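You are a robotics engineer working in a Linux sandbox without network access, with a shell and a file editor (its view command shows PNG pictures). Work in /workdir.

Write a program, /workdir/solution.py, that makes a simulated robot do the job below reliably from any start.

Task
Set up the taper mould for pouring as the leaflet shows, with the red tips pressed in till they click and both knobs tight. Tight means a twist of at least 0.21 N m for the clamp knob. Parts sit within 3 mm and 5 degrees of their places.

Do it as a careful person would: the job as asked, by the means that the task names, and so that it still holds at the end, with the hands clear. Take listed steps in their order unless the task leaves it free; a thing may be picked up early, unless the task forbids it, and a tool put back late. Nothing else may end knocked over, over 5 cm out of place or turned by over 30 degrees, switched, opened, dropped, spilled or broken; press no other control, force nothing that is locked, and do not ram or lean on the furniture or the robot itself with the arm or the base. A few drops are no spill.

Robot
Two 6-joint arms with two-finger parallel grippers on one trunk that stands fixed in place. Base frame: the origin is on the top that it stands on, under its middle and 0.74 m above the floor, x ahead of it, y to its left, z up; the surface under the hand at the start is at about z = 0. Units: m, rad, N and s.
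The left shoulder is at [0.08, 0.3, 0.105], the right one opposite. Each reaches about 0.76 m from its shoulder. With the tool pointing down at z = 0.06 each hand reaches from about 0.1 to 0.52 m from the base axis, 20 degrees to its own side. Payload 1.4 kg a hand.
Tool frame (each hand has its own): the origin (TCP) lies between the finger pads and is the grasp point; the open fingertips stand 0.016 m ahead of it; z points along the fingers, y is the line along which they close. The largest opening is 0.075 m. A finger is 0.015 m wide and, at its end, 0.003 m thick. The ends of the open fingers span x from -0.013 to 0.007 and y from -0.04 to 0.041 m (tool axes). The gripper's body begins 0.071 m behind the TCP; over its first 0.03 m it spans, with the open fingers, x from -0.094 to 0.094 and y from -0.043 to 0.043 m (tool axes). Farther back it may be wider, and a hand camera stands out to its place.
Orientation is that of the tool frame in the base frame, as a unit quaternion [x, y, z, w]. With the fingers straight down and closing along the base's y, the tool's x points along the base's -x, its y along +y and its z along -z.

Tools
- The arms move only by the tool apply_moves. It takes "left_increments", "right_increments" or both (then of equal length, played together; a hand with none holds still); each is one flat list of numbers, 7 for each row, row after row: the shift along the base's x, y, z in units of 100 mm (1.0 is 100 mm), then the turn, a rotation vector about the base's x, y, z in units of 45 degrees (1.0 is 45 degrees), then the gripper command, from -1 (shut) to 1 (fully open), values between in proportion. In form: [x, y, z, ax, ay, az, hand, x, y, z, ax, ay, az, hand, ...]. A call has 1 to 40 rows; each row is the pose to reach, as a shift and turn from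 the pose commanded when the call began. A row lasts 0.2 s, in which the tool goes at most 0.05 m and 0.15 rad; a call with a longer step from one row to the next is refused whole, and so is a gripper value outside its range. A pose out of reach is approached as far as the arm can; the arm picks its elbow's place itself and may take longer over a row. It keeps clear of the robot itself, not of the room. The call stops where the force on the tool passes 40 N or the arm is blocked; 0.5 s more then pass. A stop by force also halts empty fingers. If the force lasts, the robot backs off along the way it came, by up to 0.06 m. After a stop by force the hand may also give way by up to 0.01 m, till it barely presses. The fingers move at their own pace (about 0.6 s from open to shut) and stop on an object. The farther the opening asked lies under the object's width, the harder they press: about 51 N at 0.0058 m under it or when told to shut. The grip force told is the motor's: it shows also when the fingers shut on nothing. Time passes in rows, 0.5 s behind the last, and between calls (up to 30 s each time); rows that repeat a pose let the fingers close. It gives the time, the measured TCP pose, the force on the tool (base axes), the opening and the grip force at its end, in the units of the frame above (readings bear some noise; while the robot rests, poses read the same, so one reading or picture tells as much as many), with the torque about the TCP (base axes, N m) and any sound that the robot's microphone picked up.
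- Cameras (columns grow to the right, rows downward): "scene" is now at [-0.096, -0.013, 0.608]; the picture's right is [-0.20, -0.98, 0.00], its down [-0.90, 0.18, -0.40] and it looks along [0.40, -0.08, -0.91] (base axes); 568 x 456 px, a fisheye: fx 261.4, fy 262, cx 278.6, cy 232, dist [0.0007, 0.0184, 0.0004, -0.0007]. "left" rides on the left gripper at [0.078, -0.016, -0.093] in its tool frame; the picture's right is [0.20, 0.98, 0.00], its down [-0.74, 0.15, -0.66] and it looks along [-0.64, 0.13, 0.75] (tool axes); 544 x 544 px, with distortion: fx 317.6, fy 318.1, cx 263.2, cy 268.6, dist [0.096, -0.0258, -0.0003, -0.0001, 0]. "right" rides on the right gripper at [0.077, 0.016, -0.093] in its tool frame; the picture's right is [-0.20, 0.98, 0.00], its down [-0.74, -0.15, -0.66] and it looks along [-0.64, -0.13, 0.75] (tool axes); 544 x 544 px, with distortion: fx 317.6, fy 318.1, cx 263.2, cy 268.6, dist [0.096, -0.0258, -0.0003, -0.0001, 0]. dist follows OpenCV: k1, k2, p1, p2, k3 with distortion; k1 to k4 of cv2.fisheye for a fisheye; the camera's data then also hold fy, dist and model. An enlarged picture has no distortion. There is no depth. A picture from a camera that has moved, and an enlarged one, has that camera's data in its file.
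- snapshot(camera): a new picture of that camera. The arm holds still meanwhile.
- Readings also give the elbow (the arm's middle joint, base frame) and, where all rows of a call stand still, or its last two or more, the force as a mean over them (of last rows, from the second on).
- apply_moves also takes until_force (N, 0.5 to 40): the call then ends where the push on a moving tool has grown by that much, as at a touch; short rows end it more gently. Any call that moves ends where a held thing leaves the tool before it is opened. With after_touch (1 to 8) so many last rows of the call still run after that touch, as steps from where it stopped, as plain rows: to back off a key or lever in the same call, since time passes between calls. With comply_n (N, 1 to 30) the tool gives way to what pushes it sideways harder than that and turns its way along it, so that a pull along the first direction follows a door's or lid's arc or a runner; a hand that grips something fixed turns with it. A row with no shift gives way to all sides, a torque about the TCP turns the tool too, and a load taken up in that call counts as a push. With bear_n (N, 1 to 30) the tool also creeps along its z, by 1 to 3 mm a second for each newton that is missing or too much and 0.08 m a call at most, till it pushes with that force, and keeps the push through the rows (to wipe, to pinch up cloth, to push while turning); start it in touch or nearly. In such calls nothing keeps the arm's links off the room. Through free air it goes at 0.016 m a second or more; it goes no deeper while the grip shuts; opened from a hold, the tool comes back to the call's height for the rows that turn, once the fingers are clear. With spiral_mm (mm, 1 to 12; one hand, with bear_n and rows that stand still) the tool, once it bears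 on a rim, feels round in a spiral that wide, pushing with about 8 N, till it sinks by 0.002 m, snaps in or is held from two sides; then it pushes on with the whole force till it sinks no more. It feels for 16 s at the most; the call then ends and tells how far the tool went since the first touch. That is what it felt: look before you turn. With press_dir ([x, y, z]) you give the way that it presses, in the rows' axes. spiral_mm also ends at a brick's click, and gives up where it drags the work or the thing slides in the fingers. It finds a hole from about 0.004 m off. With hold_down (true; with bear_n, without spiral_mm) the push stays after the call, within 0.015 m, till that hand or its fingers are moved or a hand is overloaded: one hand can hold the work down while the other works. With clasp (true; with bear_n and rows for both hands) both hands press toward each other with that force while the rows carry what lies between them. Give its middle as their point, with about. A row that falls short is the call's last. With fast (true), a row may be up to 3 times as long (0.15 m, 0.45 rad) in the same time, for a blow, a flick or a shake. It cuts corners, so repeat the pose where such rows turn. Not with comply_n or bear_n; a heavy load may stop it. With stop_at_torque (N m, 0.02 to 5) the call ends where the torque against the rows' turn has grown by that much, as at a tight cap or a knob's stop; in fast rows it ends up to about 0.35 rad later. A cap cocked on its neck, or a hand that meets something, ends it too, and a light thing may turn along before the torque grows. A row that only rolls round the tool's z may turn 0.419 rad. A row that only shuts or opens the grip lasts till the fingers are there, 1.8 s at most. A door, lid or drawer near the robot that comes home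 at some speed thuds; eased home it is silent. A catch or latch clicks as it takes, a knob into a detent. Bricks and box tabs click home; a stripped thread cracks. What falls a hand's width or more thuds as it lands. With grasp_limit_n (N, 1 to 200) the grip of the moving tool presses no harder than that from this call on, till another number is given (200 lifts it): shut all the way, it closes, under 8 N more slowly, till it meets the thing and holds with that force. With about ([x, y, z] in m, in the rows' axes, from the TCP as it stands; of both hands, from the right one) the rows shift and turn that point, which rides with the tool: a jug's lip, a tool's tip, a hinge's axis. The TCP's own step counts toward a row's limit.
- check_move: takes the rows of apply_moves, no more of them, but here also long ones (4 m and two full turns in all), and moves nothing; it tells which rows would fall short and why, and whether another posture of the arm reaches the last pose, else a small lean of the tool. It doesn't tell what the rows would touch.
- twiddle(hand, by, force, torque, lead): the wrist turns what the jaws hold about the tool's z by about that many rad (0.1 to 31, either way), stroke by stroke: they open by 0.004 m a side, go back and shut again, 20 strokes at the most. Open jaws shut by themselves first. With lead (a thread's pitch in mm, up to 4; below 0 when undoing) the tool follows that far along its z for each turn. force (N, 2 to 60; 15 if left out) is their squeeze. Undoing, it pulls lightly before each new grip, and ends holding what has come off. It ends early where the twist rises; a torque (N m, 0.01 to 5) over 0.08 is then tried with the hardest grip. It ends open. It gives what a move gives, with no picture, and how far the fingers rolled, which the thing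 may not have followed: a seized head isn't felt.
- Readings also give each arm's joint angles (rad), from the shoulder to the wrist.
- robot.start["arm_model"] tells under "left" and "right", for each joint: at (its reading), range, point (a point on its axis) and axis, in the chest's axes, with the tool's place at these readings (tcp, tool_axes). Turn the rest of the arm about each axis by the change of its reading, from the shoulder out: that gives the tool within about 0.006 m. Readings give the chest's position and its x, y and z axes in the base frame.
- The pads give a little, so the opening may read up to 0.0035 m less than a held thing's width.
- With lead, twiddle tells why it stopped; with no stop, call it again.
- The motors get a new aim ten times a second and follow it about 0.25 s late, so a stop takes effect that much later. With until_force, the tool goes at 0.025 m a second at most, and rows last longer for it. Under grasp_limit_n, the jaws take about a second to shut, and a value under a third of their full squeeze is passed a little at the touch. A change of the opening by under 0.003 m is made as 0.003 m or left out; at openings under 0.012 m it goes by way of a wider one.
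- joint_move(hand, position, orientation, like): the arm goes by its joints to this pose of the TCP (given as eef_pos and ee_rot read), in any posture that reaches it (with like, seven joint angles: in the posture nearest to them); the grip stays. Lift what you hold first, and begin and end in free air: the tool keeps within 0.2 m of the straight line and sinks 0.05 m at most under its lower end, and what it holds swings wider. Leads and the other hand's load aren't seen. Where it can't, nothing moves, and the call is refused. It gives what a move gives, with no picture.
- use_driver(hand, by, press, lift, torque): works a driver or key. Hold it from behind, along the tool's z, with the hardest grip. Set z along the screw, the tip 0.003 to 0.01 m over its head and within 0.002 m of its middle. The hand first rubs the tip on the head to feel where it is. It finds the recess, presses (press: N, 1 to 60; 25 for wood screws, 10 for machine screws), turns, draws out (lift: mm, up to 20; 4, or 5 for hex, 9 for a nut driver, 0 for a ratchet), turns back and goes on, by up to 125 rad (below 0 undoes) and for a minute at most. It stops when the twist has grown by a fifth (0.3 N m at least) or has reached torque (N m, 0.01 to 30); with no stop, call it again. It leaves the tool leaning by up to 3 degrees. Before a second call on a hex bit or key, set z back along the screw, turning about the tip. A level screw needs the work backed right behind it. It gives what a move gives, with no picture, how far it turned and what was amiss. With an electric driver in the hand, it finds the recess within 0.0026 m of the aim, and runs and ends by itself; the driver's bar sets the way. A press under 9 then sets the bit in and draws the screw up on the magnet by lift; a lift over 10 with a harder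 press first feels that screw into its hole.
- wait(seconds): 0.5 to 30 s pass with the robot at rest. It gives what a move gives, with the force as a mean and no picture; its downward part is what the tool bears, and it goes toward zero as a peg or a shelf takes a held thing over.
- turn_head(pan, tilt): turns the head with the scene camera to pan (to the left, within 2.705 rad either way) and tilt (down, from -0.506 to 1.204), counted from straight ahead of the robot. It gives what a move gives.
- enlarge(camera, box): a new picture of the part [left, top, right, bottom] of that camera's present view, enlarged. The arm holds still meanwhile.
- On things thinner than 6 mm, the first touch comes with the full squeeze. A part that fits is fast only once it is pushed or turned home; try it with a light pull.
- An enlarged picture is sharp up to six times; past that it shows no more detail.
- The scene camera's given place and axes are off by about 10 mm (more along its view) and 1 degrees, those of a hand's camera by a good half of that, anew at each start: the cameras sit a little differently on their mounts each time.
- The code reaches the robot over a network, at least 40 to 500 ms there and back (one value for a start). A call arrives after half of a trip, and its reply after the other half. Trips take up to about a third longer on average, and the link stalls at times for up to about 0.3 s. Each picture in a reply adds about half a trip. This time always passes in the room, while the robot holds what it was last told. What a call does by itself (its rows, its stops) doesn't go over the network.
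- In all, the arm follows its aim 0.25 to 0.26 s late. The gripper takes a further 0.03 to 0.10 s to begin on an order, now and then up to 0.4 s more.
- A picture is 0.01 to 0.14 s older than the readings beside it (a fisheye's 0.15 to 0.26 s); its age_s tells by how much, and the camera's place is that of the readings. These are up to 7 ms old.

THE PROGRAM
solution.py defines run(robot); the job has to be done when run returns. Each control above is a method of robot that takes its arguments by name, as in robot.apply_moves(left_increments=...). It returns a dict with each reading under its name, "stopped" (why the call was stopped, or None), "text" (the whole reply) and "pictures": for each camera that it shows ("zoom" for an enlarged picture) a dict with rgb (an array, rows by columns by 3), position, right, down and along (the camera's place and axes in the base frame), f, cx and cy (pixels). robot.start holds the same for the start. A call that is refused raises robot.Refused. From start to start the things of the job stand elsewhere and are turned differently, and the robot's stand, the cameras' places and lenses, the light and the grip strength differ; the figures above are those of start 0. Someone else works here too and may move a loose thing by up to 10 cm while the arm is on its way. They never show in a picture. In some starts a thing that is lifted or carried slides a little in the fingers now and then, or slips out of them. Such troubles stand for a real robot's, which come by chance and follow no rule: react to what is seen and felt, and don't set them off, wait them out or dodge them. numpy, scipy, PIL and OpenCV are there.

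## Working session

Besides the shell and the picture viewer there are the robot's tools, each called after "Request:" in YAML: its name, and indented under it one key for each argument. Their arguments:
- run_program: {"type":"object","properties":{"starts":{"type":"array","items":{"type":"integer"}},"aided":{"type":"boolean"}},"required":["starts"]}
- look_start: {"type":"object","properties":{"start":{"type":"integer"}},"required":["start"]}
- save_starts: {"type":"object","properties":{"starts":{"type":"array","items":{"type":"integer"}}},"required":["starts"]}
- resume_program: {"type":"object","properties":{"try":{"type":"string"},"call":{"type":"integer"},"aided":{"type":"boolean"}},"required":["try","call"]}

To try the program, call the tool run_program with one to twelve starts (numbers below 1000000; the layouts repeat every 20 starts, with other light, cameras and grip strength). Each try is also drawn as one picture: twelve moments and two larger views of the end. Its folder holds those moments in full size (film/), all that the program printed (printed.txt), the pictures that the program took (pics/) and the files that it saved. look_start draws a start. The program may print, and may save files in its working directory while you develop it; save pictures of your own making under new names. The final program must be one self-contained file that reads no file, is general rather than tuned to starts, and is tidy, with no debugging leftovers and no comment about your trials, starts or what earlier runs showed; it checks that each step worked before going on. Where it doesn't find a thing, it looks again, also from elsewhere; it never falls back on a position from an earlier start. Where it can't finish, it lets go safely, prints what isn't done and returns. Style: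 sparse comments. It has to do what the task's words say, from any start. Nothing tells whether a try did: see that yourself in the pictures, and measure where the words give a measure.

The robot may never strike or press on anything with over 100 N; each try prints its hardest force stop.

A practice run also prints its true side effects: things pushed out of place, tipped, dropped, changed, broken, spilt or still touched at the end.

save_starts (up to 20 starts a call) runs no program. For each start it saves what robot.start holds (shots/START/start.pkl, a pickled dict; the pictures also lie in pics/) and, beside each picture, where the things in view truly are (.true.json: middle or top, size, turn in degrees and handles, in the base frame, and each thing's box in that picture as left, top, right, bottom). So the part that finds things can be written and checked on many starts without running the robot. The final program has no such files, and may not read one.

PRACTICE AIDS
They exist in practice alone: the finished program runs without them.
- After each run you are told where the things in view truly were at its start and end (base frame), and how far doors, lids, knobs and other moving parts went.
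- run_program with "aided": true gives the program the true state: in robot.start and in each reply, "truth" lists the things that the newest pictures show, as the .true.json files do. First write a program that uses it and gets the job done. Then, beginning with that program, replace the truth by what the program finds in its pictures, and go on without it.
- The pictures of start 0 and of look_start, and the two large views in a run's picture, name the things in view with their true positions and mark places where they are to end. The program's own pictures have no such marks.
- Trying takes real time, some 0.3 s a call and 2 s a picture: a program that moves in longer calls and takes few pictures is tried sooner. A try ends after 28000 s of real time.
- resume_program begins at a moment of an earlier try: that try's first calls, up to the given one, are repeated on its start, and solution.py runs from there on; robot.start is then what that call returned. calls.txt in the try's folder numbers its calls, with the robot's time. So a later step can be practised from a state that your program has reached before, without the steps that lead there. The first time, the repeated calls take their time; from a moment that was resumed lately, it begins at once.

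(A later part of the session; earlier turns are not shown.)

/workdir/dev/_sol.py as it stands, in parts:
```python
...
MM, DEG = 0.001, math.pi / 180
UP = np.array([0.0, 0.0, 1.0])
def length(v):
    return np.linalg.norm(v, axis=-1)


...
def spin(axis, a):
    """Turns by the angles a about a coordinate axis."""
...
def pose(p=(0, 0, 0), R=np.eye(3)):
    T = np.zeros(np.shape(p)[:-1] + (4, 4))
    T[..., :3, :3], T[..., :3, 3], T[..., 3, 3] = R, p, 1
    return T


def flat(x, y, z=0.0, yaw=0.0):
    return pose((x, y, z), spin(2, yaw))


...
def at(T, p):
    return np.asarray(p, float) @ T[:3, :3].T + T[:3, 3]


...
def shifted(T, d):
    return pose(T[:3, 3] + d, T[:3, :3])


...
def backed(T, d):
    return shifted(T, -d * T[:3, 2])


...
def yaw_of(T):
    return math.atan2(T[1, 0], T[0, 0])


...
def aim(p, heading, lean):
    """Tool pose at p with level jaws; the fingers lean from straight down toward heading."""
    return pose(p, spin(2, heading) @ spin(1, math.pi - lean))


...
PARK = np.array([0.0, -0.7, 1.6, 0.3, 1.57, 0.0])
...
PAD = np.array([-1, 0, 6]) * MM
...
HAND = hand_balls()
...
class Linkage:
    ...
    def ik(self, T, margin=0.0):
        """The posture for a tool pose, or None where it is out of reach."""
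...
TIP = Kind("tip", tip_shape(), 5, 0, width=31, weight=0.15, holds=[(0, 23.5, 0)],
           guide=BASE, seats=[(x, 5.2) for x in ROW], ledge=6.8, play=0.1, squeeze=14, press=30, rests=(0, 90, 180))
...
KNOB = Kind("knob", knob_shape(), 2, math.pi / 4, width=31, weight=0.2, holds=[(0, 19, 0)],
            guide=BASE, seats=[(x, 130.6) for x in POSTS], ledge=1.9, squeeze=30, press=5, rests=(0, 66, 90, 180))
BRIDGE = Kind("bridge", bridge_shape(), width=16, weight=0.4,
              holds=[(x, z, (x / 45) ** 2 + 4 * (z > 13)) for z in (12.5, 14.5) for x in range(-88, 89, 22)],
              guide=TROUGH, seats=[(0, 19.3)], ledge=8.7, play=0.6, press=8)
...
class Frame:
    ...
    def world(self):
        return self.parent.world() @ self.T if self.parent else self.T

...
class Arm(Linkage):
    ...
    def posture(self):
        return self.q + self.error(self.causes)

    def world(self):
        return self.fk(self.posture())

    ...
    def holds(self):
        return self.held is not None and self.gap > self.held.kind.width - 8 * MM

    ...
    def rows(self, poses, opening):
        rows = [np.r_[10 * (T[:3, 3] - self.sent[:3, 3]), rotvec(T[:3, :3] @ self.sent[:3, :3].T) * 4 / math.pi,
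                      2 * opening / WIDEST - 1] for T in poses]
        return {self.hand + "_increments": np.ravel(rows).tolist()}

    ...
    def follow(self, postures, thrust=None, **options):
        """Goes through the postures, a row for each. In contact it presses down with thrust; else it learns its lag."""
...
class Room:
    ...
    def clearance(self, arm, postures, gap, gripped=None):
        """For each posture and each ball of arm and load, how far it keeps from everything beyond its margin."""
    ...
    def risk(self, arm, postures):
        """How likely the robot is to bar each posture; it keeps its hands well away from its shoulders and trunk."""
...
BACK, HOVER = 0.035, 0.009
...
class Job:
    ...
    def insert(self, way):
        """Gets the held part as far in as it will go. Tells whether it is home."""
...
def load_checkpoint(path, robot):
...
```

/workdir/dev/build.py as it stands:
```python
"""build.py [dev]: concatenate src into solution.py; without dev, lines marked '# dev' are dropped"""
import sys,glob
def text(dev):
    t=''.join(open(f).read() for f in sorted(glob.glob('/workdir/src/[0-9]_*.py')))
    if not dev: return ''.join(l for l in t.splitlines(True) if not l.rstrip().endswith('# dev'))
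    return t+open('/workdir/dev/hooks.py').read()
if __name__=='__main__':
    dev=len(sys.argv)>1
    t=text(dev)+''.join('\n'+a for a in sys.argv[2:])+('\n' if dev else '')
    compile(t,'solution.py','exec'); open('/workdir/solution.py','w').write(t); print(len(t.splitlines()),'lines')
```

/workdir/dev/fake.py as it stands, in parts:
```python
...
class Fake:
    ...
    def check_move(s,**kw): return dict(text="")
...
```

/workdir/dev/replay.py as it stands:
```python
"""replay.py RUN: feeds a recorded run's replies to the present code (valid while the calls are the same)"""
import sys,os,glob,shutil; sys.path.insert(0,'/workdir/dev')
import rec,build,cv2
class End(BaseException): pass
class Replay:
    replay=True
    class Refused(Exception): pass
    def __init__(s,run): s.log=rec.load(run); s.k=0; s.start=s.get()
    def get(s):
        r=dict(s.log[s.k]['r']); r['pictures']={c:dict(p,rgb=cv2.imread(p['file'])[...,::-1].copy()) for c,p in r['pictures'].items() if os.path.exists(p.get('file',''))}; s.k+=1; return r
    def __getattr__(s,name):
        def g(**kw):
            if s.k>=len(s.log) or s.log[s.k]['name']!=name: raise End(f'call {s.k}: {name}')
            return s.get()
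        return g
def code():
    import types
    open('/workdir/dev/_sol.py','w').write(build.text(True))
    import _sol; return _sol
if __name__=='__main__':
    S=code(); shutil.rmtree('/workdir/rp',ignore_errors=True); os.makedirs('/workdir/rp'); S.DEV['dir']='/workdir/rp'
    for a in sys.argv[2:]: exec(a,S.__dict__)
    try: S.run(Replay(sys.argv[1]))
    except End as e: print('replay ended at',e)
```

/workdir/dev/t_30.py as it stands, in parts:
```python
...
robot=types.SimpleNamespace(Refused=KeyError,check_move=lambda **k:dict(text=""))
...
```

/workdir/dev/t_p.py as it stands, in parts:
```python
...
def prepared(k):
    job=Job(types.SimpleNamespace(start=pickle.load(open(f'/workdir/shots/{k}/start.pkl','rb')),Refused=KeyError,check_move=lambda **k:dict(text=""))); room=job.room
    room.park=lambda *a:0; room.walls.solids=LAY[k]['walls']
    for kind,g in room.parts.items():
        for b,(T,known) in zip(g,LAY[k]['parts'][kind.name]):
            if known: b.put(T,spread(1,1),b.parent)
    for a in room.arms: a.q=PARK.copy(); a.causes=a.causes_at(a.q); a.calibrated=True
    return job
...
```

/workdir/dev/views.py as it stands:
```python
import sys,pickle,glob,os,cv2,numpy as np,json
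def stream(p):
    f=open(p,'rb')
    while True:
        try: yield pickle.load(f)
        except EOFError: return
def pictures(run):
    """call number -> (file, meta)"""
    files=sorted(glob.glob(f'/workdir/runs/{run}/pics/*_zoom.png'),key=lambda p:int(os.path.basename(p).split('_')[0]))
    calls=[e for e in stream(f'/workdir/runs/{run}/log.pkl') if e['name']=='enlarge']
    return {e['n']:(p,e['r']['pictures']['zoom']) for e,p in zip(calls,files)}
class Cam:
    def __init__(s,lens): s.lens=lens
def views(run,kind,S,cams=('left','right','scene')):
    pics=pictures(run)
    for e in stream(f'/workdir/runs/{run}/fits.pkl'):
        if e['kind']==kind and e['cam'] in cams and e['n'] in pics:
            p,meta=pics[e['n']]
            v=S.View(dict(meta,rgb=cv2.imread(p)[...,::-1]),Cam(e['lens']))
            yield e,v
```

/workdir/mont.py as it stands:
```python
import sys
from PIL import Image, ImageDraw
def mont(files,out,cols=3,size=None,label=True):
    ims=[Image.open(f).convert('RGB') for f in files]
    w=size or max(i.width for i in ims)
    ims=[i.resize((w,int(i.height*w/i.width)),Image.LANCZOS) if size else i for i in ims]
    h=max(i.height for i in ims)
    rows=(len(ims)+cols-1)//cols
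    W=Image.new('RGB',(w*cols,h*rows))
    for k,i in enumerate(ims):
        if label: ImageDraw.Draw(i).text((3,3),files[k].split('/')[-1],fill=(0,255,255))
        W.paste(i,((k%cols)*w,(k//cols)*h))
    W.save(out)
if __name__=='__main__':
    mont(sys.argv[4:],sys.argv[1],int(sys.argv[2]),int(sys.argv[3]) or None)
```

View /workdir/runs/034_start72/film.png

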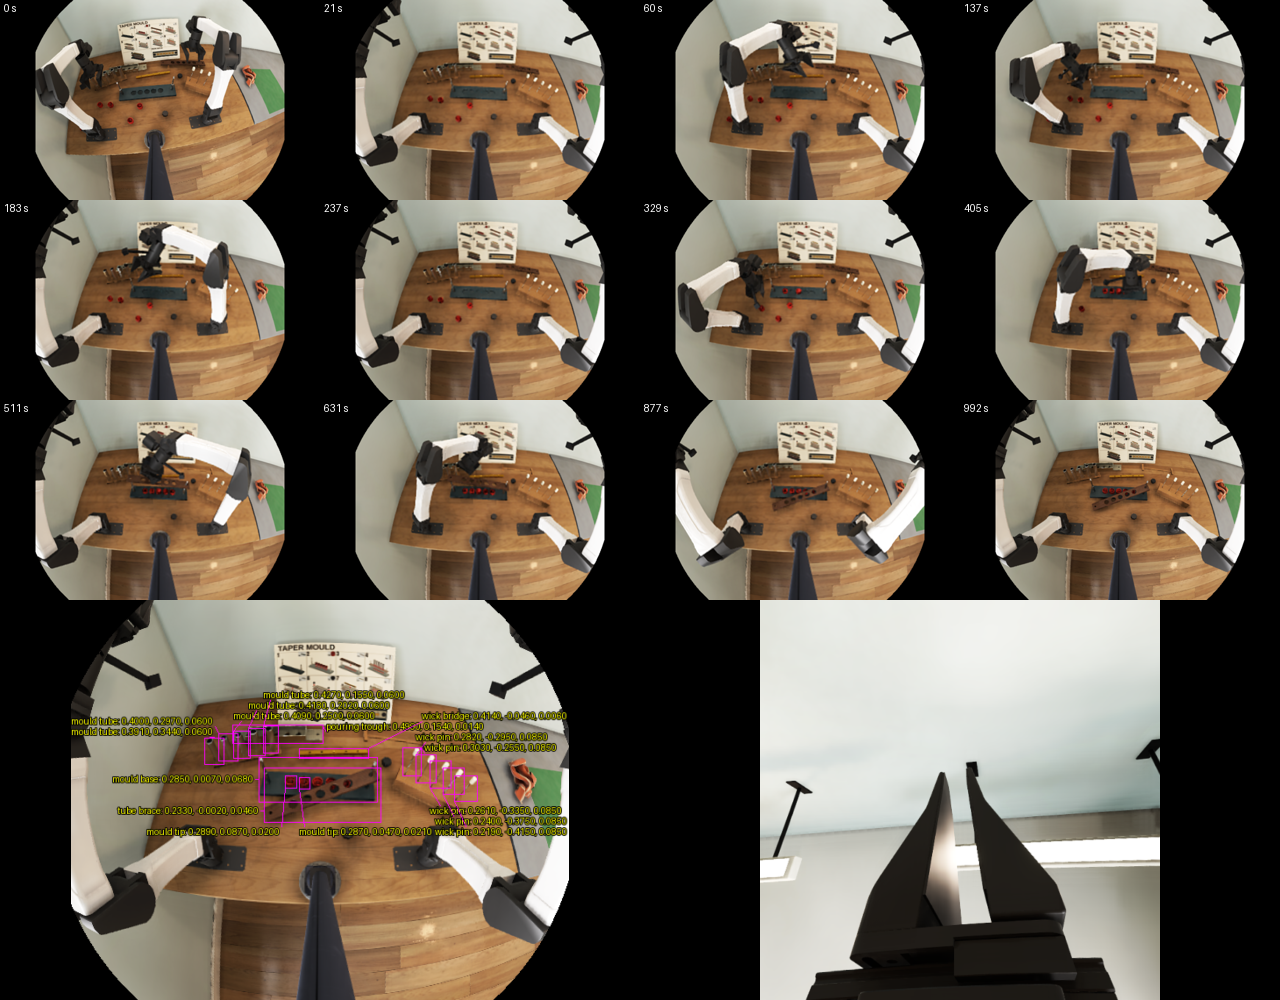

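```bash
cd /workdir; sed -n 388,405p runs/034_start72/notes.txt | cut -c1-200; python3 mont.py /tmp/m.png 3 560 runs/034_start72/see0203.jpg runs/034_start72/see0204.jpg runs/034_start72/see0205.jpg runs/034_start72/see0206.jpg runs/034_start72/see0209.jpg runs/034_start72/see0211.jpg; for r in runs/03[2-4]_start*; do awk -v r=$r '/==== PLAN (brace|trough)/{k=$5; p=1; printf "\n%s %s %s lean %s:", substr(r,6), k, $6, $10} p&&/ hover | land |felt|down/{s=$0; sub(/^\[[^]]*\] */,"",s); sub(/ F .*true/," ",s); gsub(/  +/," ",s); if (s ~ /^(land|felt)/) printf " | %s", s} /SEATED|TROUBLE/{p=0}' $r/notes.txt; done | cut -c1-230
```

```text
[290 468s] travel right tries 0 cost 17 rows 17 hit 0.0
[292 484s]   see#195 right brace n=184 shown=0.71 share=0.69 chi=30 [ 5.8 -3.3  4.3] [-0.4 -0.5  0.1]
[292 484s]   see#196 right brace n=114 shown=0.44 share=0.68 chi=2 [ 1.1  0.  -0.2] [ 0.  -0.2 -0. ]
[292 484s]   see#197 right brace n=185 shown=0.71 share=0.73 chi=10 [40.8 -0.1 -0.2] [ 0.1  0.  -0.1]
[292 484s]   see#198 right brace n=222 shown=0.85 share=0.60 chi=1 [ 0.7 -0.3 -0.2] [ 0.   0.1 -0.1]
[292 484s]   see#199 right brace n=233 shown=0.86 share=0.57 chi=2 [ 0.3 -0.2 -0.2] [ 0.   0.1 -0.1]
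[292 484s]   see#200 right brace n=186 shown=0.72 share=0.74 chi=2 [ 1.  -0.1 -0.2] [ 0.1  0.1 -0.1]
[292 484s]   alias brace 0.74 74.6, 0.73 69.4
[292 484s]     brace [ 495.2 -263.6   16.5] yaw 85.3 tilt 0.0 sd [0.9 0.9 0.1] true [ 489. -276.   17.] -96.0 0
[294 487s]   see#201 right brace n=184 shown=0.71 share=0.64 chi=2 [ 0.5 -0.1  0.1] [ 0.1 -0.   0.1]
[294 487s] at grip [2.08 2.37 2.47]
[296 490s]   see#202 right brace n=183 shown=0.70 share=0.71 chi=3 [ 0.4 -0.3  0.2] [-0.1 -0.  -0. ]
[296 490s] at grip [-1.7  -0.7  -1.55]
[297 493s] shut 42.8 41.0
[299 494s]   see#203 right brace n=180 shown=0.69 share=0.77 chi=4 [ 2.   0.7 -1.2] [ 0.3 -0.2 -0.1]
[299 494s] in hand [-0.26 -0.3  -2.75] [ 0.24  0.2  -0.06] gap 42.8 true [0.488, -0.276, 0.026] [0.021, 0.031] 1
[299 494s] travel right tries 0 cost 12 rows 11 hit 0.0
[302 500s]   see#204 right brace n=180 shown=0.69 share=0.73 chi=5 [ 0.   0.  -0.1] [ 0.1 -0.2  0.1]

032_start20 brace left lean 20:
032_start20 brace left lean 20:
032_start20 brace left lean 20:
032_start20 brace left lean 20:
032_start28 brace right lean 38: | land [ 0.7 0.3 64.9] [-0.4 -0.2 -0.1] [0.336, 0.055, 0.138] [0.132, 0.144] 1 | land [-1.1 -1.1 64.4] [-0.3 -0.5 0.1] [0.337, 0.054, 0.138] [0.133, 0.143] 1 | land [ 0.4 -0.3 64.4] [-0.7 -0.5 -0. 
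032_start28 trough left lean 38: | land [ 0.2 -0.2 11. ] [ 0. -0.2 -0.1] [0.335, 0.055, 0.142] [0.128, 0.156] 0
032_start30 brace left lean 30: | land [ 0.2 0.6 62.8] [ 0. -0. 0.2] [0.255, 0.258, 0.138] [0.133, 0.143] 0
032_start30 trough left lean 10:
032_start31 brace right lean 30: | land [ 0. 0.3 62.3] [-0.3 -0.1 -0.1] [0.288, -0.031, 0.138] [0.133, 0.143] 1
032_start31 trough left lean 30: | land [ 0.1 -0.6 13.5] [-0.5 0.1 0.1] [0.288, -0.03, 0.144] [0.13, 0.159] 1 | land [ 0. -0.9 13.2] [-0.4 -0. 0.2] [0.288, -0.03, 0.144] [0.13, 0.159] 1 | land [-0.2 0.4 13.6] [-0.3 0.2 -0.3] [0.28
032_start31 trough left lean 38: | land [ 0.2 -0.8 13. ] [-0.4 0. 0.1] [0.288, -0.03, 0.144] [0.129, 0.158] 1 | land [-0. -0.3 13.1] [-0.3 -0. 0.1] [0.287, -0.03, 0.144] [0.13, 0.158] 0 | felt [-0.1 -2.4 12. ] [-0.6 0.1 -0.1] [0.2
032_start31 trough left lean 30: | land [ 0.2 -2.3 12.3] [-0.4 0.3 0.2] [0.29, -0.03, 0.144] [0.128, 0.159] 1 | land [ 0.3 1. 13.2] [-0.4 0.2 -0.1] [0.286, -0.03, 0.144] [0.129, 0.159] 1 | land [-0.7 1. 13.4] [-0.1 0.4 -0.1] [0.28
032_start31 trough left lean 30: | land [-0.2 -0.1 12.9] [-0.4 0.1 0.1] [0.287, -0.03, 0.144] [0.129, 0.159] 0 | felt [ 0. -3.2 11.9] [-0.8 0.2 0.4] [0.291, -0.03, 0.143] [0.128, 0.158] 1 | land [-0.2 -0.7 12.9] [-0.4 0.2 -0.1] [0
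032_start34 brace right lean 30: | land [-0.8 0.3 62.3] [ 0.1 0.1 -0.2] [0.317, 0.046, 0.138] [0.132, 0.144] 0
032_start34 trough left lean 30: | land [ 2.4 0.9 12.6] [ 0.2 -0.2 0.2] [0.317, 0.05, 0.143] [0.129, 0.157] 0 | land [-0.8 0.7 9.3] [ 0.1 -0.2 -0.1] [0.317, 0.047, 0.14] [0.125, 0.154] 0
032_start38 brace right lean 20: | land [ 1.5 0.4 63.3] [-0.2 -0.4 0.1] [0.196, 0.137, 0.138] [0.134, 0.143] 0
032_start38 trough left lean 30: | land [ 0.6 -0.8 11. ] [ 0.6 -0.2 0.1] [0.196, 0.136, 0.142] [0.128, 0.157] 0 | land [ 0.3 -0.5 11.2] [-0.2 -0.2 0.2] [0.196, 0.136, 0.142] [0.128, 0.156] 1 | land [-0.4 -0.3 13.1] [ 0.3 -0.3 0.1]
032_start38 trough right lean 30:
032_start38 trough right lean 30: | felt [1.6 2. 2.3] [ 0.7 -0.1 0.4] [0.197, 0.137, 0.133] [0.115, 0.151] 1 | felt [1.6 1.1 2.6] [0.4 0. 0.5] [0.197, 0.137, 0.133] [0.115, 0.151] 1 | felt [1.6 0.8 2.5] [0.6 0.1 0.5] [0.197, 0.137
032_start38 trough right lean 30:
032_start39 brace left lean 38: | land [-1.1 -1.1 65.2] [-0.2 -0. -0.1] [0.323, 0.265, 0.141] [0.135, 0.146] 1 | land [ 0.1 -0.5 62.1] [-0.1 -0. 0.1] [0.322, 0.267, 0.137] [0.132, 0.143] 1
032_start39 trough left lean 30: | land [ 0.5 -0.1 7.9] [-0.2 -0.5 -0.1] [0.322, 0.267, 0.138] [0.123, 0.154] 1
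033_start40 brace right lean 20: | land [ 0.7 -0.1 60.9] [-0.1 -0.3 -0.2] [0.249, -0.202, 0.137] [0.13, 0.143] 1
033_start40 trough left lean 38: | land [-0.1 -0.5 10.6] [ 0.1 -0.1 0.1] [0.25, -0.202, 0.141] [0.127, 0.156] 0
033_start41 brace right lean 30: | land [-0.1 0.4 62.4] [0.1 0.2 0.1] [0.335, -0.047, 0.138] [0.132, 0.144] 1
033_start41 trough left lean 30: | land [ 0.7 -0.2 8.5] [ 0.1 -0.1 0.2] [0.335, -0.047, 0.139] [0.125, 0.153] 0
033_start42 brace right lean 30: | land [ 0.6 -1.3 62.8] [0.1 0. 0.3] [0.347, 0.063, 0.138] [0.133, 0.143] 0
033_start42 trough left lean 30: | land [ 0.6 0.1 10.3] [ 0.2 -0. -0.2] [0.346, 0.062, 0.141] [0.126, 0.156] 0
033_start43 brace left lean 20: | land [ 0.9 0.1 61.5] [ 0.5 -0.1 0.1] [0.349, 0.147, 0.136] [0.13, 0.142] 0
033_start43 trough left lean 20: | land [-1. 0.5 11.2] [-0.2 0. -0.1] [0.348, 0.145, 0.141] [0.127, 0.156] 0
033_start45 brace right lean 30: | land [ 0.7 -0.4 62.5] [-0.2 -0.4 -0. ] F [0.6, 0.8, 0.3] Mz -0.03 gap 42.9 
033_start45 trough left lean 38: | land [ 0.7 3.2 12.4] [ 0.2 0.1 -0.1] F [0.9, -2.5, -0.8] Mz 0.04 gap 51.8 
033_start46 brace right lean 20: | land [-0. -0.8 63. ] [-0.2 0.2 -0. ] [0.303, -0.053, 0.138] [0.132, 0.144] 0
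033_start46 trough left lean 38: | land [-0.8 -1.1 11. ] [-0.1 0.3 0.3] [0.304, -0.053, 0.141] [0.126, 0.156] 0
033_start47 brace right lean 30: | land [-0.2 -0.3 61.5] [-0.2 0.2 -0.1] [0.262, 0.041, 0.137] [0.131, 0.143] 1
033_start47 trough left lean 20: | land [0.3 0.6 7.7] [-0. -0.3 0.1] [0.262, 0.041, 0.138] [0.123, 0.153] 0
033_start49 brace right lean 30: | land [-1.2 0. 61.4] [ 0.4 0.5 -0.2] [0.301, -0.043, 0.137] [0.13, 0.144] 1
033_start49 trough left lean 30: | land [0.4 0.6 7.7] [ 0. -0.3 -0.1] [0.3, -0.042, 0.138] [0.124, 0.153] 0
033_start50 brace left lean 30: | land [ 0.6 -0.4 62. ] [ 0.1 -0.2 0.1] [0.256, 0.258, 0.138] [0.132, 0.143] 0
033_start50 trough left lean 20: | land [ 0.2 -0.1 8.6] [-0.2 -0. -0.2] [0.255, 0.258, 0.139] [0.125, 0.153] 0
033_start51 brace right lean 30: | land [-0.7 0.3 61.8] [-0.2 0. 0.1] [0.287, -0.031, 0.138] [0.132, 0.143] 0
033_start51 trough left lean 30:
033_start51 trough left lean 30: | land [ 0.4 -1.7 10.4] [-0.1 0.2 0.1] [0.289, -0.03, 0.141] [0.127, 0.156] 0
033_start52 brace right lean 30: | land [ 0.3 0.1 62.4] [-0.1 0.1 -0. ] [0.284, 0.008, 0.138] [0.132, 0.143] 0
033_start52 trough left lean 30: | land [0.7 0.3 7.5] [-0. -0.3 0.1] [0.284, 0.008, 0.138] [0.124, 0.152] 0
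034_start69 brace right lean 30: | land [-0.8 0.1 60.6] [-0.2 -0.2 0.2] [0.301, -0.043, 0.137] [0.13, 0.143] 1
034_start69 trough left lean 30:
034_start69 trough left lean 30: | land [ 1.1 -0.6 8.3] [ 0. -0.3 -0. ] [0.301, -0.041, 0.139] [0.125, 0.153] 0
034_start70 brace left lean 30: | land [-0.1 0.7 61.1] [-0.2 0.2 -0.2] [0.256, 0.258, 0.137] [0.132, 0.142] 0
034_start70 trough left lean 20: | land [0.4 0.2 8.9] [-0.1 -0.2 0.1] [0.256, 0.258, 0.139] [0.124, 0.154] 1
034_start72 brace right lean 30: | land [-1.1 -0.6 61.9] [ 0. -0. 0.1] [0.286, 0.006, 0.137] [0.131, 0.144] 1 | felt [-3.9 0.4 40.8] [ 0.3 1. -0. ] [0.285, 0.005, 0.111] [0.076, 0.147] 11
034_start73 brace right lean 30: | land [ 0.6 -0.9 62.5] [-0.1 0. 0. ] [0.276, 0.046, 0.139] [0.133, 0.144] 0
034_start73 trough left lean 30: | land [0.4 0.7 7.9] [ 0. -0.2 -0. ] [0.275, 0.047, 0.138] [0.124, 0.153] 0
034_start76 brace right lean 38: | land [-0.1 0.7 59.7] [ 0.1 0.2 -0.2] [0.341, 0.035, 0.134] [0.129, 0.139] 0
034_start76 trough left lean 30: | land [ 1.1 -0.2 8.9] [ 0. -0. -0.1] [0.341, 0.036, 0.139] [0.125, 0.154] 0
```

View /tmp/m.png

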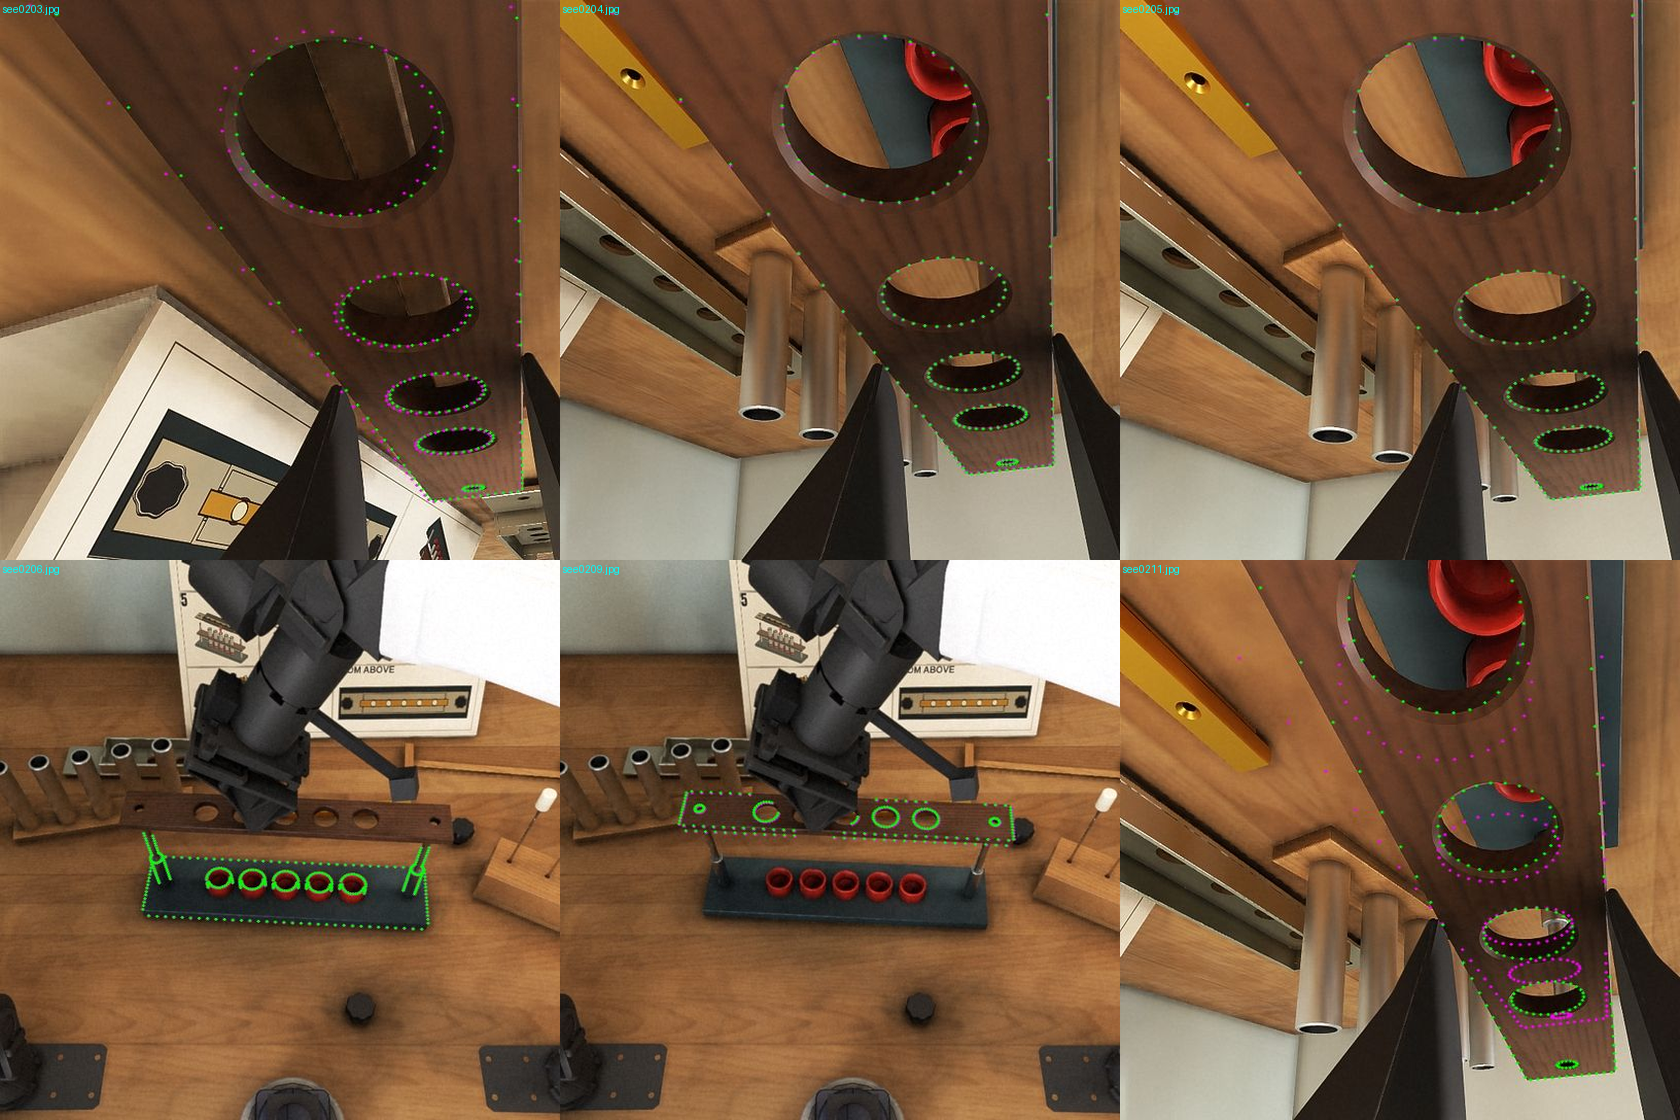

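```bash
cd /workdir/dev; cat > /tmp/t1.py <<'EOF'
import sys; sys.path.insert(0,'/workdir/dev')
from t_p import *
for k in range(20):
    job=prepared(k); room=job.room; out=[]
    for kind in (TIP,KNOB,BRIDGE):
        for b in room.parts[kind]:
            if b.known:
                P=at(b.T,kind.skin)[:,:2] if kind.long else b.T[None,:2,3]
                d=[length(P-c).min() for c in ((.06,.3),(.06,-.3),(0,0))]
                if min(d)<0.135: out.append(f'{kind.name}{(b.T[:2,3]/MM).round()} d={min(d)/MM:.0f}{"LRP"[np.argmin(d)]}')
    print(k,*out)
job=prepared(13); room=job.room
b=min(room.parts[KNOB],key=lambda b:b.T[1,3]); arm=room.arms[1]
for lean in (-45,-40,-35,-30,-25,-20):
    for turn in np.arange(8)*45:
        G=aim(KNOB.holds[0],0,lean*DEG)@pose(-PAD); T=b.T@flat(0,0,0,turn*DEG)@G
        qs=[arm.ik(P,0.04) for P in (shifted(T,.012*UP),T,backed(T,BACK))]
        if all(q is not None for q in qs):
            Q=np.array(qs); print(lean,turn,Q[1],room.clearance(arm,Q,.047,b).min(1)/MM,room.risk(arm,Q))
EOF
python3 /tmp/t1.py; grep -h "barred" ../runs/03[34]_start*/notes.txt | awk '{print $NF}' | tr -d '[]' | sort -n | tr '\n' ' '
```

```text
0 tip[128. 203.] d=119L tip[ 77. 110.] d=134P
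1 tip[125. 193.] d=125L
2 tip[167. 346.] d=116L bridge[147. 120.] d=130L
3 knob[111.  20.] d=113P
4 tip[91. -9.] d=92P bridge[ 180. -122.] d=129R
5 tip[ 184. -269.] d=128R
6 tip[ 92. 169.] d=135L
7
8
9
10 knob[163. 246.] d=116L bridge[-16. 364.] d=64L
11 tip[ 22. 129.] d=131P
12 tip[102. 421.] d=128L
13 knob[ 150. -294.] d=90R
14
15 knob[ 147. -210.] d=125R
16
17 tip[157. 352.] d=110L
18 tip[  0. 200.] d=117L
19 knob[184. 257.] d=131L
-45 0 [ 0.13  0.41  2.23  1.3   1.6  -0.03] [-21.96 -24.6  -28.07] [0.34 0.34 0.05]
-45 45 [ 0.63  0.34  2.33  1.24  1.79 -0.24] [ -3.29 -10.72 -17.49] [0.6  0.57 0.28]
-45 90 [ 1.17  0.16  2.56  1.13  1.95 -0.43] [ -3.97 -12.7    2.67] [0.9 0.9 0.7]
-45 135 [ 1.91 -0.12  2.83  1.11  1.98 -0.46] [-40.57 -38.91 -40.69] [1. 1. 1.]
-45 225 [-1.56 -0.04  2.76  1.1   1.15  0.49] [-27.18 -27.18 -27.93] [1. 1. 1.]
-45 270 [-0.9   0.22  2.49  1.16  1.23  0.38] [  1.29 -10.71  14.04] [0.76 0.76 0.52]
-45 315 [-0.37  0.37  2.29  1.26  1.4   0.18] [  1.28 -10.72  14.03] [0.55 0.51 0.2 ]
-40 0 [ 0.12  0.32  2.27  1.26  1.6  -0.03] [-2.97 -7.66 -7.04] [0.34 0.38 0.07]
-40 45 [ 0.61  0.24  2.37  1.21  1.78 -0.27] [ -5.53 -10.47  -9.44] [0.6  0.56 0.31]
-40 90 [ 1.14  0.04  2.58  1.12  1.93 -0.48] [-4.06 -8.57  6.23] [0.93 0.93 0.74]
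-40 135 [ 1.86 -0.27  2.84  1.16  1.97 -0.54] [-40.46 -40.46 -41.11] [1. 1. 1.]
-40 225 [-1.51 -0.18  2.77  1.12  1.16  0.56] [-27.08 -27.08 -27.77] [1. 1. 1.]
-40 270 [-0.87  0.11  2.52  1.14  1.24  0.43] [ 4.2  -3.4  16.74] [0.77 0.78 0.55]
-40 315 [-0.36  0.28  2.33  1.23  1.41  0.2 ] [ 8.6  -3.4  23.41] [0.55 0.52 0.23]
-35 0 [ 0.12  0.23  2.31  1.22  1.59 -0.03] [ -7.26 -12.33  -2.55] [0.34 0.53 0.09]
-35 45 [ 0.6   0.15  2.4   1.18  1.77 -0.3 ] [ -9.44 -14.38   0.29] [0.6  0.56 0.33]
-35 90 [ 1.11 -0.07  2.61  1.12  1.91 -0.54] [-5.21 -5.21  3.69] [0.95 0.95 0.78]
-35 135 [ 1.79 -0.43  2.84  1.21  1.96 -0.64] [-40.21 -40.21 -40.66] [1. 1. 1.]
-35 225 [-1.45 -0.32  2.78  1.15  1.18  0.65] [-27.29 -27.29 -26.87] [1. 1. 1.]
-35 270 [-0.84  0.    2.55  1.13  1.27  0.48] [ 2.98  2.98 14.08] [0.8 0.8 0.6]
-35 315 [-0.35  0.18  2.37  1.2   1.42  0.23] [12.23  3.76 23.49] [0.54 0.52 0.26]
-30 0 [ 0.12  0.13  2.35  1.19  1.59 -0.04] [-15.45 -20.73   0.65] [0.35 0.55 0.12]
-30 45 [ 0.58  0.05  2.44  1.16  1.75 -0.33] [-12.49 -17.2    0.45] [0.59 0.56 0.36]
-30 90 [ 1.07 -0.18  2.63  1.12  1.88 -0.61] [-6.23 -6.23  0.66] [0.98 0.98 0.83]
-30 135 [ 1.7  -0.57  2.83  1.25  1.94 -0.76] [-39.76 -39.76 -39.58] [1. 1. 1.]
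-30 225 [-1.37 -0.45  2.79  1.18  1.21  0.75] [-27.54 -27.54 -27.77] [1. 1. 1.]
-30 270 [-0.81 -0.1   2.57  1.13  1.29  0.54] [ 1.21  1.21 11.12] [0.83 0.83 0.65]
-30 315 [-0.33  0.08  2.4   1.17  1.43  0.25] [ 8.82  5.27 21.82] [0.54 0.52 0.29]
-25 0 [ 0.12  0.03  2.39  1.16  1.59 -0.04] [-23.62 -28.98  -4.43] [0.39 0.59 0.14]
-25 45 [ 0.55 -0.05  2.47  1.14  1.73 -0.36] [-14.51 -18.71  -0.28] [0.59 0.59 0.4 ]
-25 90 [ 1.01 -0.29  2.64  1.13  1.85 -0.68] [-7.09 -7.09 -2.37] [1.   1.   0.89]
-25 135 [ 1.57 -0.71  2.82  1.29  1.91 -0.9 ] [-39.95 -39.95 -40.49] [1. 1. 1.]
-25 225 [-1.28 -0.58  2.78  1.21  1.24  0.87] [-27.79 -27.79 -27.92] [1. 1. 1.]
-25 270 [-0.76 -0.21  2.59  1.12  1.32  0.6 ] [-0.65 -0.65  7.66] [0.86 0.86 0.71]
-25 315 [-0.32 -0.02  2.44  1.15  1.45  0.28] [ 6.16  3.01 18.89] [0.54 0.59 0.32]
-20 0 [ 0.12 -0.07  2.44  1.13  1.59 -0.05] [-31.73 -36.94 -10.16] [0.44 0.64 0.16]
-20 45 [ 0.53 -0.15  2.51  1.12  1.71 -0.4 ] [-15.36 -18.77  -3.39] [0.59 0.65 0.43]
-20 90 [ 0.95 -0.39  2.66  1.13  1.81 -0.76] [-7.73 -7.73 -4.93] [1.   1.   0.95]
-20 135 [ 1.41 -0.82  2.81  1.31  1.87 -1.08] [-39.76 -39.76 -41.11] [1. 1. 1.]
-20 225 [-1.16 -0.69  2.78  1.24  1.28  1.01] [-27.95 -27.95 -27.1 ] [1. 1. 1.]
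-20 270 [-0.71 -0.31  2.61  1.12  1.36  0.67] [-2.41 -2.41  3.62] [0.9  0.9  0.78]
-20 315 [-0.3  -0.12  2.48  1.12  1.46  0.31] [ 4.37  1.78 15.07] [0.53 0.65 0.35]
0.02 0.03 0.07 0.09 0.1 0.1 0.12 0.13 0.13 0.14 0.14 0.15 0.15 0.16 0.16 0.16 0.16 0.17 0.17 0.17 0.17 0.17 0.18 0.18 0.18 0.19 0.19 0.19 0.19 0.2 0.2 0.2 0.2 0.2 0.2 0.2 0.21 0.21 0.21 0.21 0.22 0.22 0.22 0.22 0.22 0.22 0.22 0.23 0.23 0.23 0.23 0.23 0.23 0.23 0.23 0.23 0.23 0.24 0.24 0.24 0.25 0.25 0.25 0.26 0.26 0.26 0.26 0.26 0.26 0.26 0.26 0.26 0.27 0.27 0.27 0.27 0.27 0.28 0.28 0.28 0.29 0.29 0.3 0.3 0.31 0.31 0.31 0.31 0.32 0.33 0.33 0.33 0.33 0.35 0.36 0.36 0.36 0.36 0.37 0.38 0.39 0.39 0.4 0.4 0.41 0.42 0.44 0.44 0.44 0.44 0.45 0.45 0.45 0.45 0.46 0.47 0.47 0.47 0.47 0.48 0.48 0.49 0.49 0.49 0.51 0.53 0.55 0.56 0.57 0.57 0.58 0.58 0.59 0.6 0.6 0.6 0.6 0.61 0.61 0.61 0.61 0.61 0.62 0.64 0.64 0.64 0.64 0.65 0.65 0.66 0.68 0.69 0.7 0.7 0.7 0.7 0.71 0.71 0.72 0.74 0.75 0.76 0.76 0.77 0.77 0.8 0.8 0.83 0.84 0.85 0.85 0.86 0.87 0.89 0.9 0.9 0.91 0.95 0.98 0.99 1. 1. 1. 1. 1. 1. 1. 1. 1. 1. 1. 1. 1. 1. 1. 1. 
```

```bash
cd /workdir/dev; ls ../runs/034_start73/cp*; cat > /tmp/t2.py <<'EOF'
import sys; sys.path.insert(0,'/workdir/dev')
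from t_p import *
job=load_checkpoint('/workdir/runs/034_start73/cp0480.pkl',types.SimpleNamespace(Refused=KeyError,check_move=lambda **k:dict(text=""))); room=job.room
b=min(room.parts[KNOB],key=lambda b:b.world()[1,3]); arm=room.arms[0]; print(b.T[:3,3],yaw_of(b.T)/DEG)
for lean in (20,30,38,46,54):
    for turn in np.arange(24)*15:
        G=aim(KNOB.holds[0],0,lean*DEG)@pose(-PAD); T=b.T@flat(0,0,0,turn*DEG)@G
        qs=[arm.ik(P,0.04) for P in (shifted(T,.012*UP),T,backed(T,BACK))]
        if all(q is not None for q in qs):
            Q=np.array(qs); c=room.clearance(arm,Q,.047,b); print(lean,turn,Q[1],c.min(1)/MM,c.argmin(1),len(HAND),room.risk(arm,Q))
EOF
python3 /tmp/t2.py
```

```text
../runs/034_start73/cp0069.pkl
../runs/034_start73/cp0093.pkl
../runs/034_start73/cp0116.pkl
../runs/034_start73/cp0139.pkl
../runs/034_start73/cp0170.pkl
../runs/034_start73/cp0201.pkl
../runs/034_start73/cp0231.pkl
../runs/034_start73/cp0263.pkl
../runs/034_start73/cp0295.pkl
../runs/034_start73/cp0325.pkl
../runs/034_start73/cp0355.pkl
../runs/034_start73/cp0397.pkl
../runs/034_start73/cp0423.pkl
../runs/034_start73/cp0480.pkl
../runs/034_start73/cp0492.pkl
../runs/034_start73/cp0498.pkl
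../runs/034_start73/cp0504.pkl
../runs/034_start73/cp0510.pkl
../runs/034_start73/cp0516.pkl
[ 0.15 -0.3  -0.  ] -12.819195998516921
38 270 [ 1.37  1.01  0.82  0.69  1.3  -0.34] [-8.65 -8.65 -4.48] [56 56 56] 72 [0.98 0.98 0.84]
38 285 [ 1.4   0.96  0.92  0.6   1.48 -0.1 ] [-5.39 -5.39 -5.7 ] [58 58 56] 72 [0.89 0.89 0.88]
38 300 [1.44 0.97 0.91 0.61 1.66 0.14] [-8.93 -8.93 -8.43] [62 62 58] 72 [0.91 0.91 0.91]
38 315 [1.47 1.02 0.8  0.72 1.84 0.38] [-16.77 -16.77 -18.41] [ 4  4 62] 72 [1. 1. 1.]
46 255 [ 1.31  0.97  0.96  0.57  1.05 -0.56] [-6.43 -6.43 11.5 ] [56 56 56] 72 [0.88 0.88 0.52]
46 270 [ 1.35  0.87  1.16  0.37  1.25 -0.31] [-7.49 -7.49  2.52] [56 56 56] 72 [0.92 0.92 0.68]
46 285 [ 1.39  0.83  1.24  0.28  1.46 -0.09] [-5.69 -5.69 -4.4 ] [58 58 56] 72 [0.88 0.88 0.83]
46 300 [1.44 0.83 1.23 0.29 1.69 0.13] [-8.84 -8.84 -8.99] [60 60 58] 72 [0.92 0.92 0.91]
46 315 [1.49 0.88 1.14 0.39 1.9  0.36] [-17.46 -17.46 -18.52] [ 4  4 60] 72 [1. 1. 1.]
46 330 [1.53 0.98 0.92 0.61 2.09 0.61] [-28.31 -28.31 -32.81] [ 4  4 62] 72 [1. 1. 1.]
54 240 [ 1.25  1.05  0.85  0.66  0.77 -0.81] [  1.5  -10.5   10.07] [72 72 72] 72 [0.57 0.57 0.17]
54 255 [ 1.28  0.88  1.21  0.28  0.96 -0.51] [  1.1  -10.5   10.08] [56 72 72] 72 [0.72 0.72 0.33]
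54 270 [ 1.33  0.79  1.39  0.07  1.19 -0.27] [ -4.07 -10.49  10.08] [56 72 72] 72 [0.83 0.83 0.52]
54 285 [ 1.39  0.75  1.47 -0.01  1.45 -0.07] [ -5.74 -10.49   0.37] [56 72 56] 72 [0.88 0.88 0.73]
54 300 [ 1.45  0.76  1.46 -0.    1.71  0.12] [ -9.14 -10.49  -9.05] [60 72 56] 72 [0.91 0.92 0.92]
54 315 [1.51 0.8  1.37 0.1  1.96 0.32] [-17.85 -17.85 -18.19] [62 62 58] 72 [1. 1. 1.]
54 330 [1.55 0.89 1.17 0.33 2.18 0.56] [-30.94 -30.94 -33.46] [ 4  4 62] 72 [1. 1. 1.]
54 345 [1.59 1.09 0.76 0.74 2.36 0.87] [-40.43 -40.43 -51.45] [4 4 4] 72 [1. 1. 1.]
```

```bash
cd /workdir/dev; cat > /tmp/t3.py <<'EOF'
import sys; sys.path.insert(0,'/workdir/dev')
from views import *
import collections,re
C=collections.Counter()
for run in ('034_start73','034_start72','034_start70'):
  for e in stream(f'/workdir/runs/{run}/log.pkl'):
    if e['name']=='check_move': C[re.sub(r'[\d.]+','#',e['r']['text'])]+=1; last=e
for k,v in C.most_common(): print(v,k[:600])
print(last['r'].keys())
EOF
python3 /tmp/t3.py; sed -n 162,172p ../runs/034_start72/notes.txt | cut -c1-160; grep -n "check_move" -l *.py; ls *.py
```

```text
44 every row is in reach
22 left hand would fall short: row # (row #: joint # at its end (# is at the shoulder); short by # m and # rad; no clear posture reaches the last pose from here)
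7 left hand would fall short: row # (row #: the arm would meet the robot's body; short by # m and # rad; another posture of the arm reaches the last pose)
4 left hand would fall short: row # (row #: the arm can't take that pose from this posture; short by # m and # rad; another posture of the arm reaches the last pose)
3 right hand would fall short: row # (row #: the arm would meet the robot's body; short by # m and # rad; no clear posture reaches the last pose from here; it does with the tool turned by [-#, #, #] rad about the base axes)
3 left hand would fall short: row # (row #: the arm can't take that pose from this posture; short by # m and # rad; no clear posture reaches the last pose from here)
2 right hand would fall short: row # (row #: the arm would meet the robot's body; short by # m and # rad; no clear posture reaches the last pose from here; it does with the tool turned by [-#, #, -#] rad about the base axes)
2 left hand would fall short: row # (row #: joint # at its end (# is at the shoulder); short by # m and # rad; no clear posture reaches the last pose from here; it does with the tool turned by [#, #, -#] rad about the base axes)
1 right hand would fall short: row # (row #: the arm would meet the robot's body; short by # m and # rad; no clear posture reaches the last pose from here; it does with the tool turned by [#, #, -#] rad about the base axes)
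1 left hand would fall short: row # (row #: joint # at its end (# is at the shoulder); short by # m and # rad; no clear posture reaches the last pose from here; it does with the tool turned by [-#, -#, -#] rad about the base axes)
1 right hand would fall short: row # (row #: the arm would meet the other arm; short by # m and # rad; no clear posture reaches the last pose from here; it does with the tool turned by [-#, #, #] rad about the base axes)
1 left hand would fall short: row # (row #: the arm can't take that pose from this posture; short by # m and # rad; no clear posture reaches the last pose from here; it does with the tool turned by [#, -#, -#] rad about the base axes)
dict_keys(['stopped', 'text', 'every row is in reach', 'truth', 'pictures'])
[135 225s] ==== PLAN tip left cost 7.9 lean 0 0.0
[135 225s] travel left tries 0 cost 32 rows 23 hit 0.0
[137 256s]   see#52 left tip n=57 shown=1.00 share=0.95 chi=3 [-1.5 -1.6 -0.4] [-0.3  0.2 -0. ]
[137 256s]     tip [ 87.2 427.9  12. ] yaw 0.0 tilt 0.0 sd [1.1 1.2 0.1]
[139 259s]   see#53 left tip n=56 shown=1.00 share=0.84 chi=1 [ 0.  -0.4 -0.2] [-0.1  0.   0. ]
[139 259s] at grip [-2.89 -0.89 -0.93]
[141 262s]   see#54 left tip n=56 shown=1.00 share=0.81 chi=0 [ 0.  -0.1 -0.1] [-0.  0. -0.]
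[141 262s] at grip [-2.7  -0.9   0.15]
[142 265s] shut 27.2 12.8
[144 266s]   see#55 left tip n=42 shown=0.75 share=0.57 chi=4 [-1.2 -0.4  0.1] [ 0.9  0.1 -0.1]
[144 266s]   see#56 left tip n=42 shown=0.74 share=0.49 chi=3 [-2.6  0.6 -1.5] [ 0.2 -0.1 -0.1]
_sol.py
fake.py
t_20.py
t_30.py
t_p.py
_sol.py
a7.py
build.py
calls.py
carve.py
e1.py
e2.py
e3.py
ed.py
fake.py
hooks.py
m_base.py
m_base2.py
m_fing.py
m_k.py
m_k2.py
m_k3.py
m_kin.py
m_kin2.py
m_kin3.py
m_knob.py
m_knob2.py
m_parts.py
m_ramp.py
m_self.py
m_self2.py
meas.py
mk_layouts.py
rec.py
replay.py
res.py
simple.py
slides.py
slips.py
t1.py
t_20.py
t_30.py
t_a.py
t_balls.py
t_balls2.py
t_c.py
t_c2.py
t_f.py
t_f2.py
t_f3.py
t_f4.py
t_find.py
t_k.py
t_l.py
t_m.py
t_p.py
t_p2.py
t_pl.py
t_s.py
tr.py
truth.py
views.py
x.py
y.py
```

```bash
cd /workdir/dev; cat t_30.py | head -40; cat > probe.py <<'EOF'


def probe(job):
    room=job.room; out=[]
    for a in room.arms: a.follow(np.linspace(a.posture(), PARK, 19)[1:])
    arm=room.arms[1]; rng=np.random.default_rng(1)
    q0=arm.ik(aim((0.24,-0.3,0.16),0,-0.2)); arm.follow(np.linspace(arm.posture(), q0, 19)[1:])
    while len(out)<700:
        d=rng.uniform(.07,.135); lean=rng.uniform(-45,15)*DEG; head=rng.uniform(-110,110)*DEG; side=rng.choice([0,0,rng.uniform(-25,25)])*DEG; az=rng.choice([0,0,rng.uniform(-1.2,1.2)])
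        T=aim((.06+d*math.cos(az),-.3+d*math.sin(az),.021),head+az,lean)@pose(R=spin(0,side))@pose(-PAD)
        q=arm.ideal.ik(T,.04)
        if q is None: continue
        t=job.robot.check_move(**arm.rows([T],.047))['text']
        out.append((d,lean,head,side,az,q,t))
    pickle.dump(out,open('probe.pkl','wb'))
OPT=dict(main='probe')
EOF
cd ..; python3 dev/build.py dev "$(cat dev/probe.py)"
```

```text
from replay import *
S=code(); globals().update({k:v for k,v in S.__dict__.items() if not k.startswith('__')}); DEV['dir']='/workdir/rp'
import types,views
robot=types.SimpleNamespace(Refused=KeyError,check_move=lambda **k:dict(text=""))
cp=sorted(glob.glob('/workdir/runs/032_start30/cp*.pkl'))[-1]; print(cp)
job=load_checkpoint(cp,robot); room=job.room; room.park=lambda *a:0
L={e['n']:e for e in views.stream('/workdir/runs/032_start30/log.pkl')}
arm=room.arms[0]; arm.read(L[512]['r']); b=room.parts[TROUGH][0]; b.T=shifted(b.T,.007*UP); b.attach(arm); arm.held=b
T0=arm.tcp
for row in np.reshape(L[514]['kw']['left_increments'],(-1,7)):
    T=pose(T0[:3,3]+row[:3]/10,rot(row[3:6]*math.pi/4)@T0[:3,:3]); q=arm.ideal.ik(T,-.1)
    d=room.clearance(arm,q[None]+arm.errors[0],.052)[0]; print(q,'%.0f'%(d.min()/MM),d.argmin(),len(RADII))
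2333 lines
```

Request:
run_program:
  starts: [73]
  aided: true

```text
start 73: the program crashed; ended at 9 s after 2 calls; force stops 0; side effects: none; picture: runs/035_start73/film.png
truly, at the start (base frame, m): mould base middle [0.275, 0.046, 0.068], turned -88.0 degrees; mould tube middle [0.394, 0.447, 0.06], turned -96.0 degrees; wick pin middle [0.365, -0.165, 0.085], turned -80.0 degrees; mould tube middle [0.389, 0.399, 0.06], turned -96.0 degrees; wick pin middle [0.373, -0.21, 0.085], turned -80.0 degrees; mould tube middle [0.384, 0.352, 0.06], turned -96.0 degrees; wick pin middle [0.381, -0.254, 0.085], turned -80.0 degrees; mould tube middle [0.379, 0.304, 0.06], turned -96.0 degrees; wick pin middle [0.39, -0.298, 0.085], turned -80.0 degrees; mould tube middle [0.374, 0.256, 0.06], turned -96.0 degrees; wick pin middle [0.398, -0.343, 0.085], turned -80.0 degrees; tube brace middle [0.48, -0.115, 0.017], turned -89.0 degrees; pouring trough middle [0.48, 0.254, 0.014], turned -85.0 degrees; wick bridge middle [0.393, 0.096, 0.006], turned 83.0 degrees; mould tip middle [0.228, 0.27, 0.012], turned 146.0 degrees; mould tip middle [0.167, 0.517, 0.012], turned -46.0 degrees
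truly, at the end (base frame, m): mould base middle [0.275, 0.046, 0.068], turned -88.0 degrees; mould tube middle [0.394, 0.447, 0.06], turned -96.0 degrees; wick pin middle [0.365, -0.165, 0.085], turned -80.0 degrees; mould tube middle [0.389, 0.399, 0.06], turned -96.0 degrees; wick pin middle [0.373, -0.21, 0.085], turned -80.0 degrees; mould tube middle [0.384, 0.352, 0.06], turned -96.0 degrees; wick pin middle [0.381, -0.254, 0.085], turned -80.0 degrees; mould tube middle [0.379, 0.304, 0.06], turned -96.0 degrees; wick pin middle [0.39, -0.298, 0.085], turned -80.0 degrees; mould tube middle [0.374, 0.256, 0.06], turned -96.0 degrees; wick pin middle [0.398, -0.343, 0.085], turned -80.0 degrees; tube brace middle [0.48, -0.115, 0.017], turned -89.0 degrees; pouring trough middle [0.48, 0.254, 0.014], turned -85.0 degrees; wick bridge middle [0.393, 0.096, 0.006], turned 83.0 degrees; mould tip middle [0.228, 0.27, 0.012], turned 146.0 degrees; mould tip middle [0.151, 0.417, 0.012], turned 6.0 degrees
Traceback (most recent call last):
  File "solution.py", line 2163, in run
    return globals()[OPT["main"]](job)  # dev
           ~~~~~~~~~~~~~~~~~~~~~~^^^^^
  File "solution.py", line 2324, in probe
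    q0=arm.ik(aim((0.24,-0.3,0.16),0,-0.2)); arm.follow(np.linspace(arm.posture(), q0, 19)[1:])
                                                        ~~~~~~~~~~~^^^^^^^^^^^^^^^^^^^^^^^
TypeError: unsupported operand type(s) for -: 'NoneType' and 'float'
```

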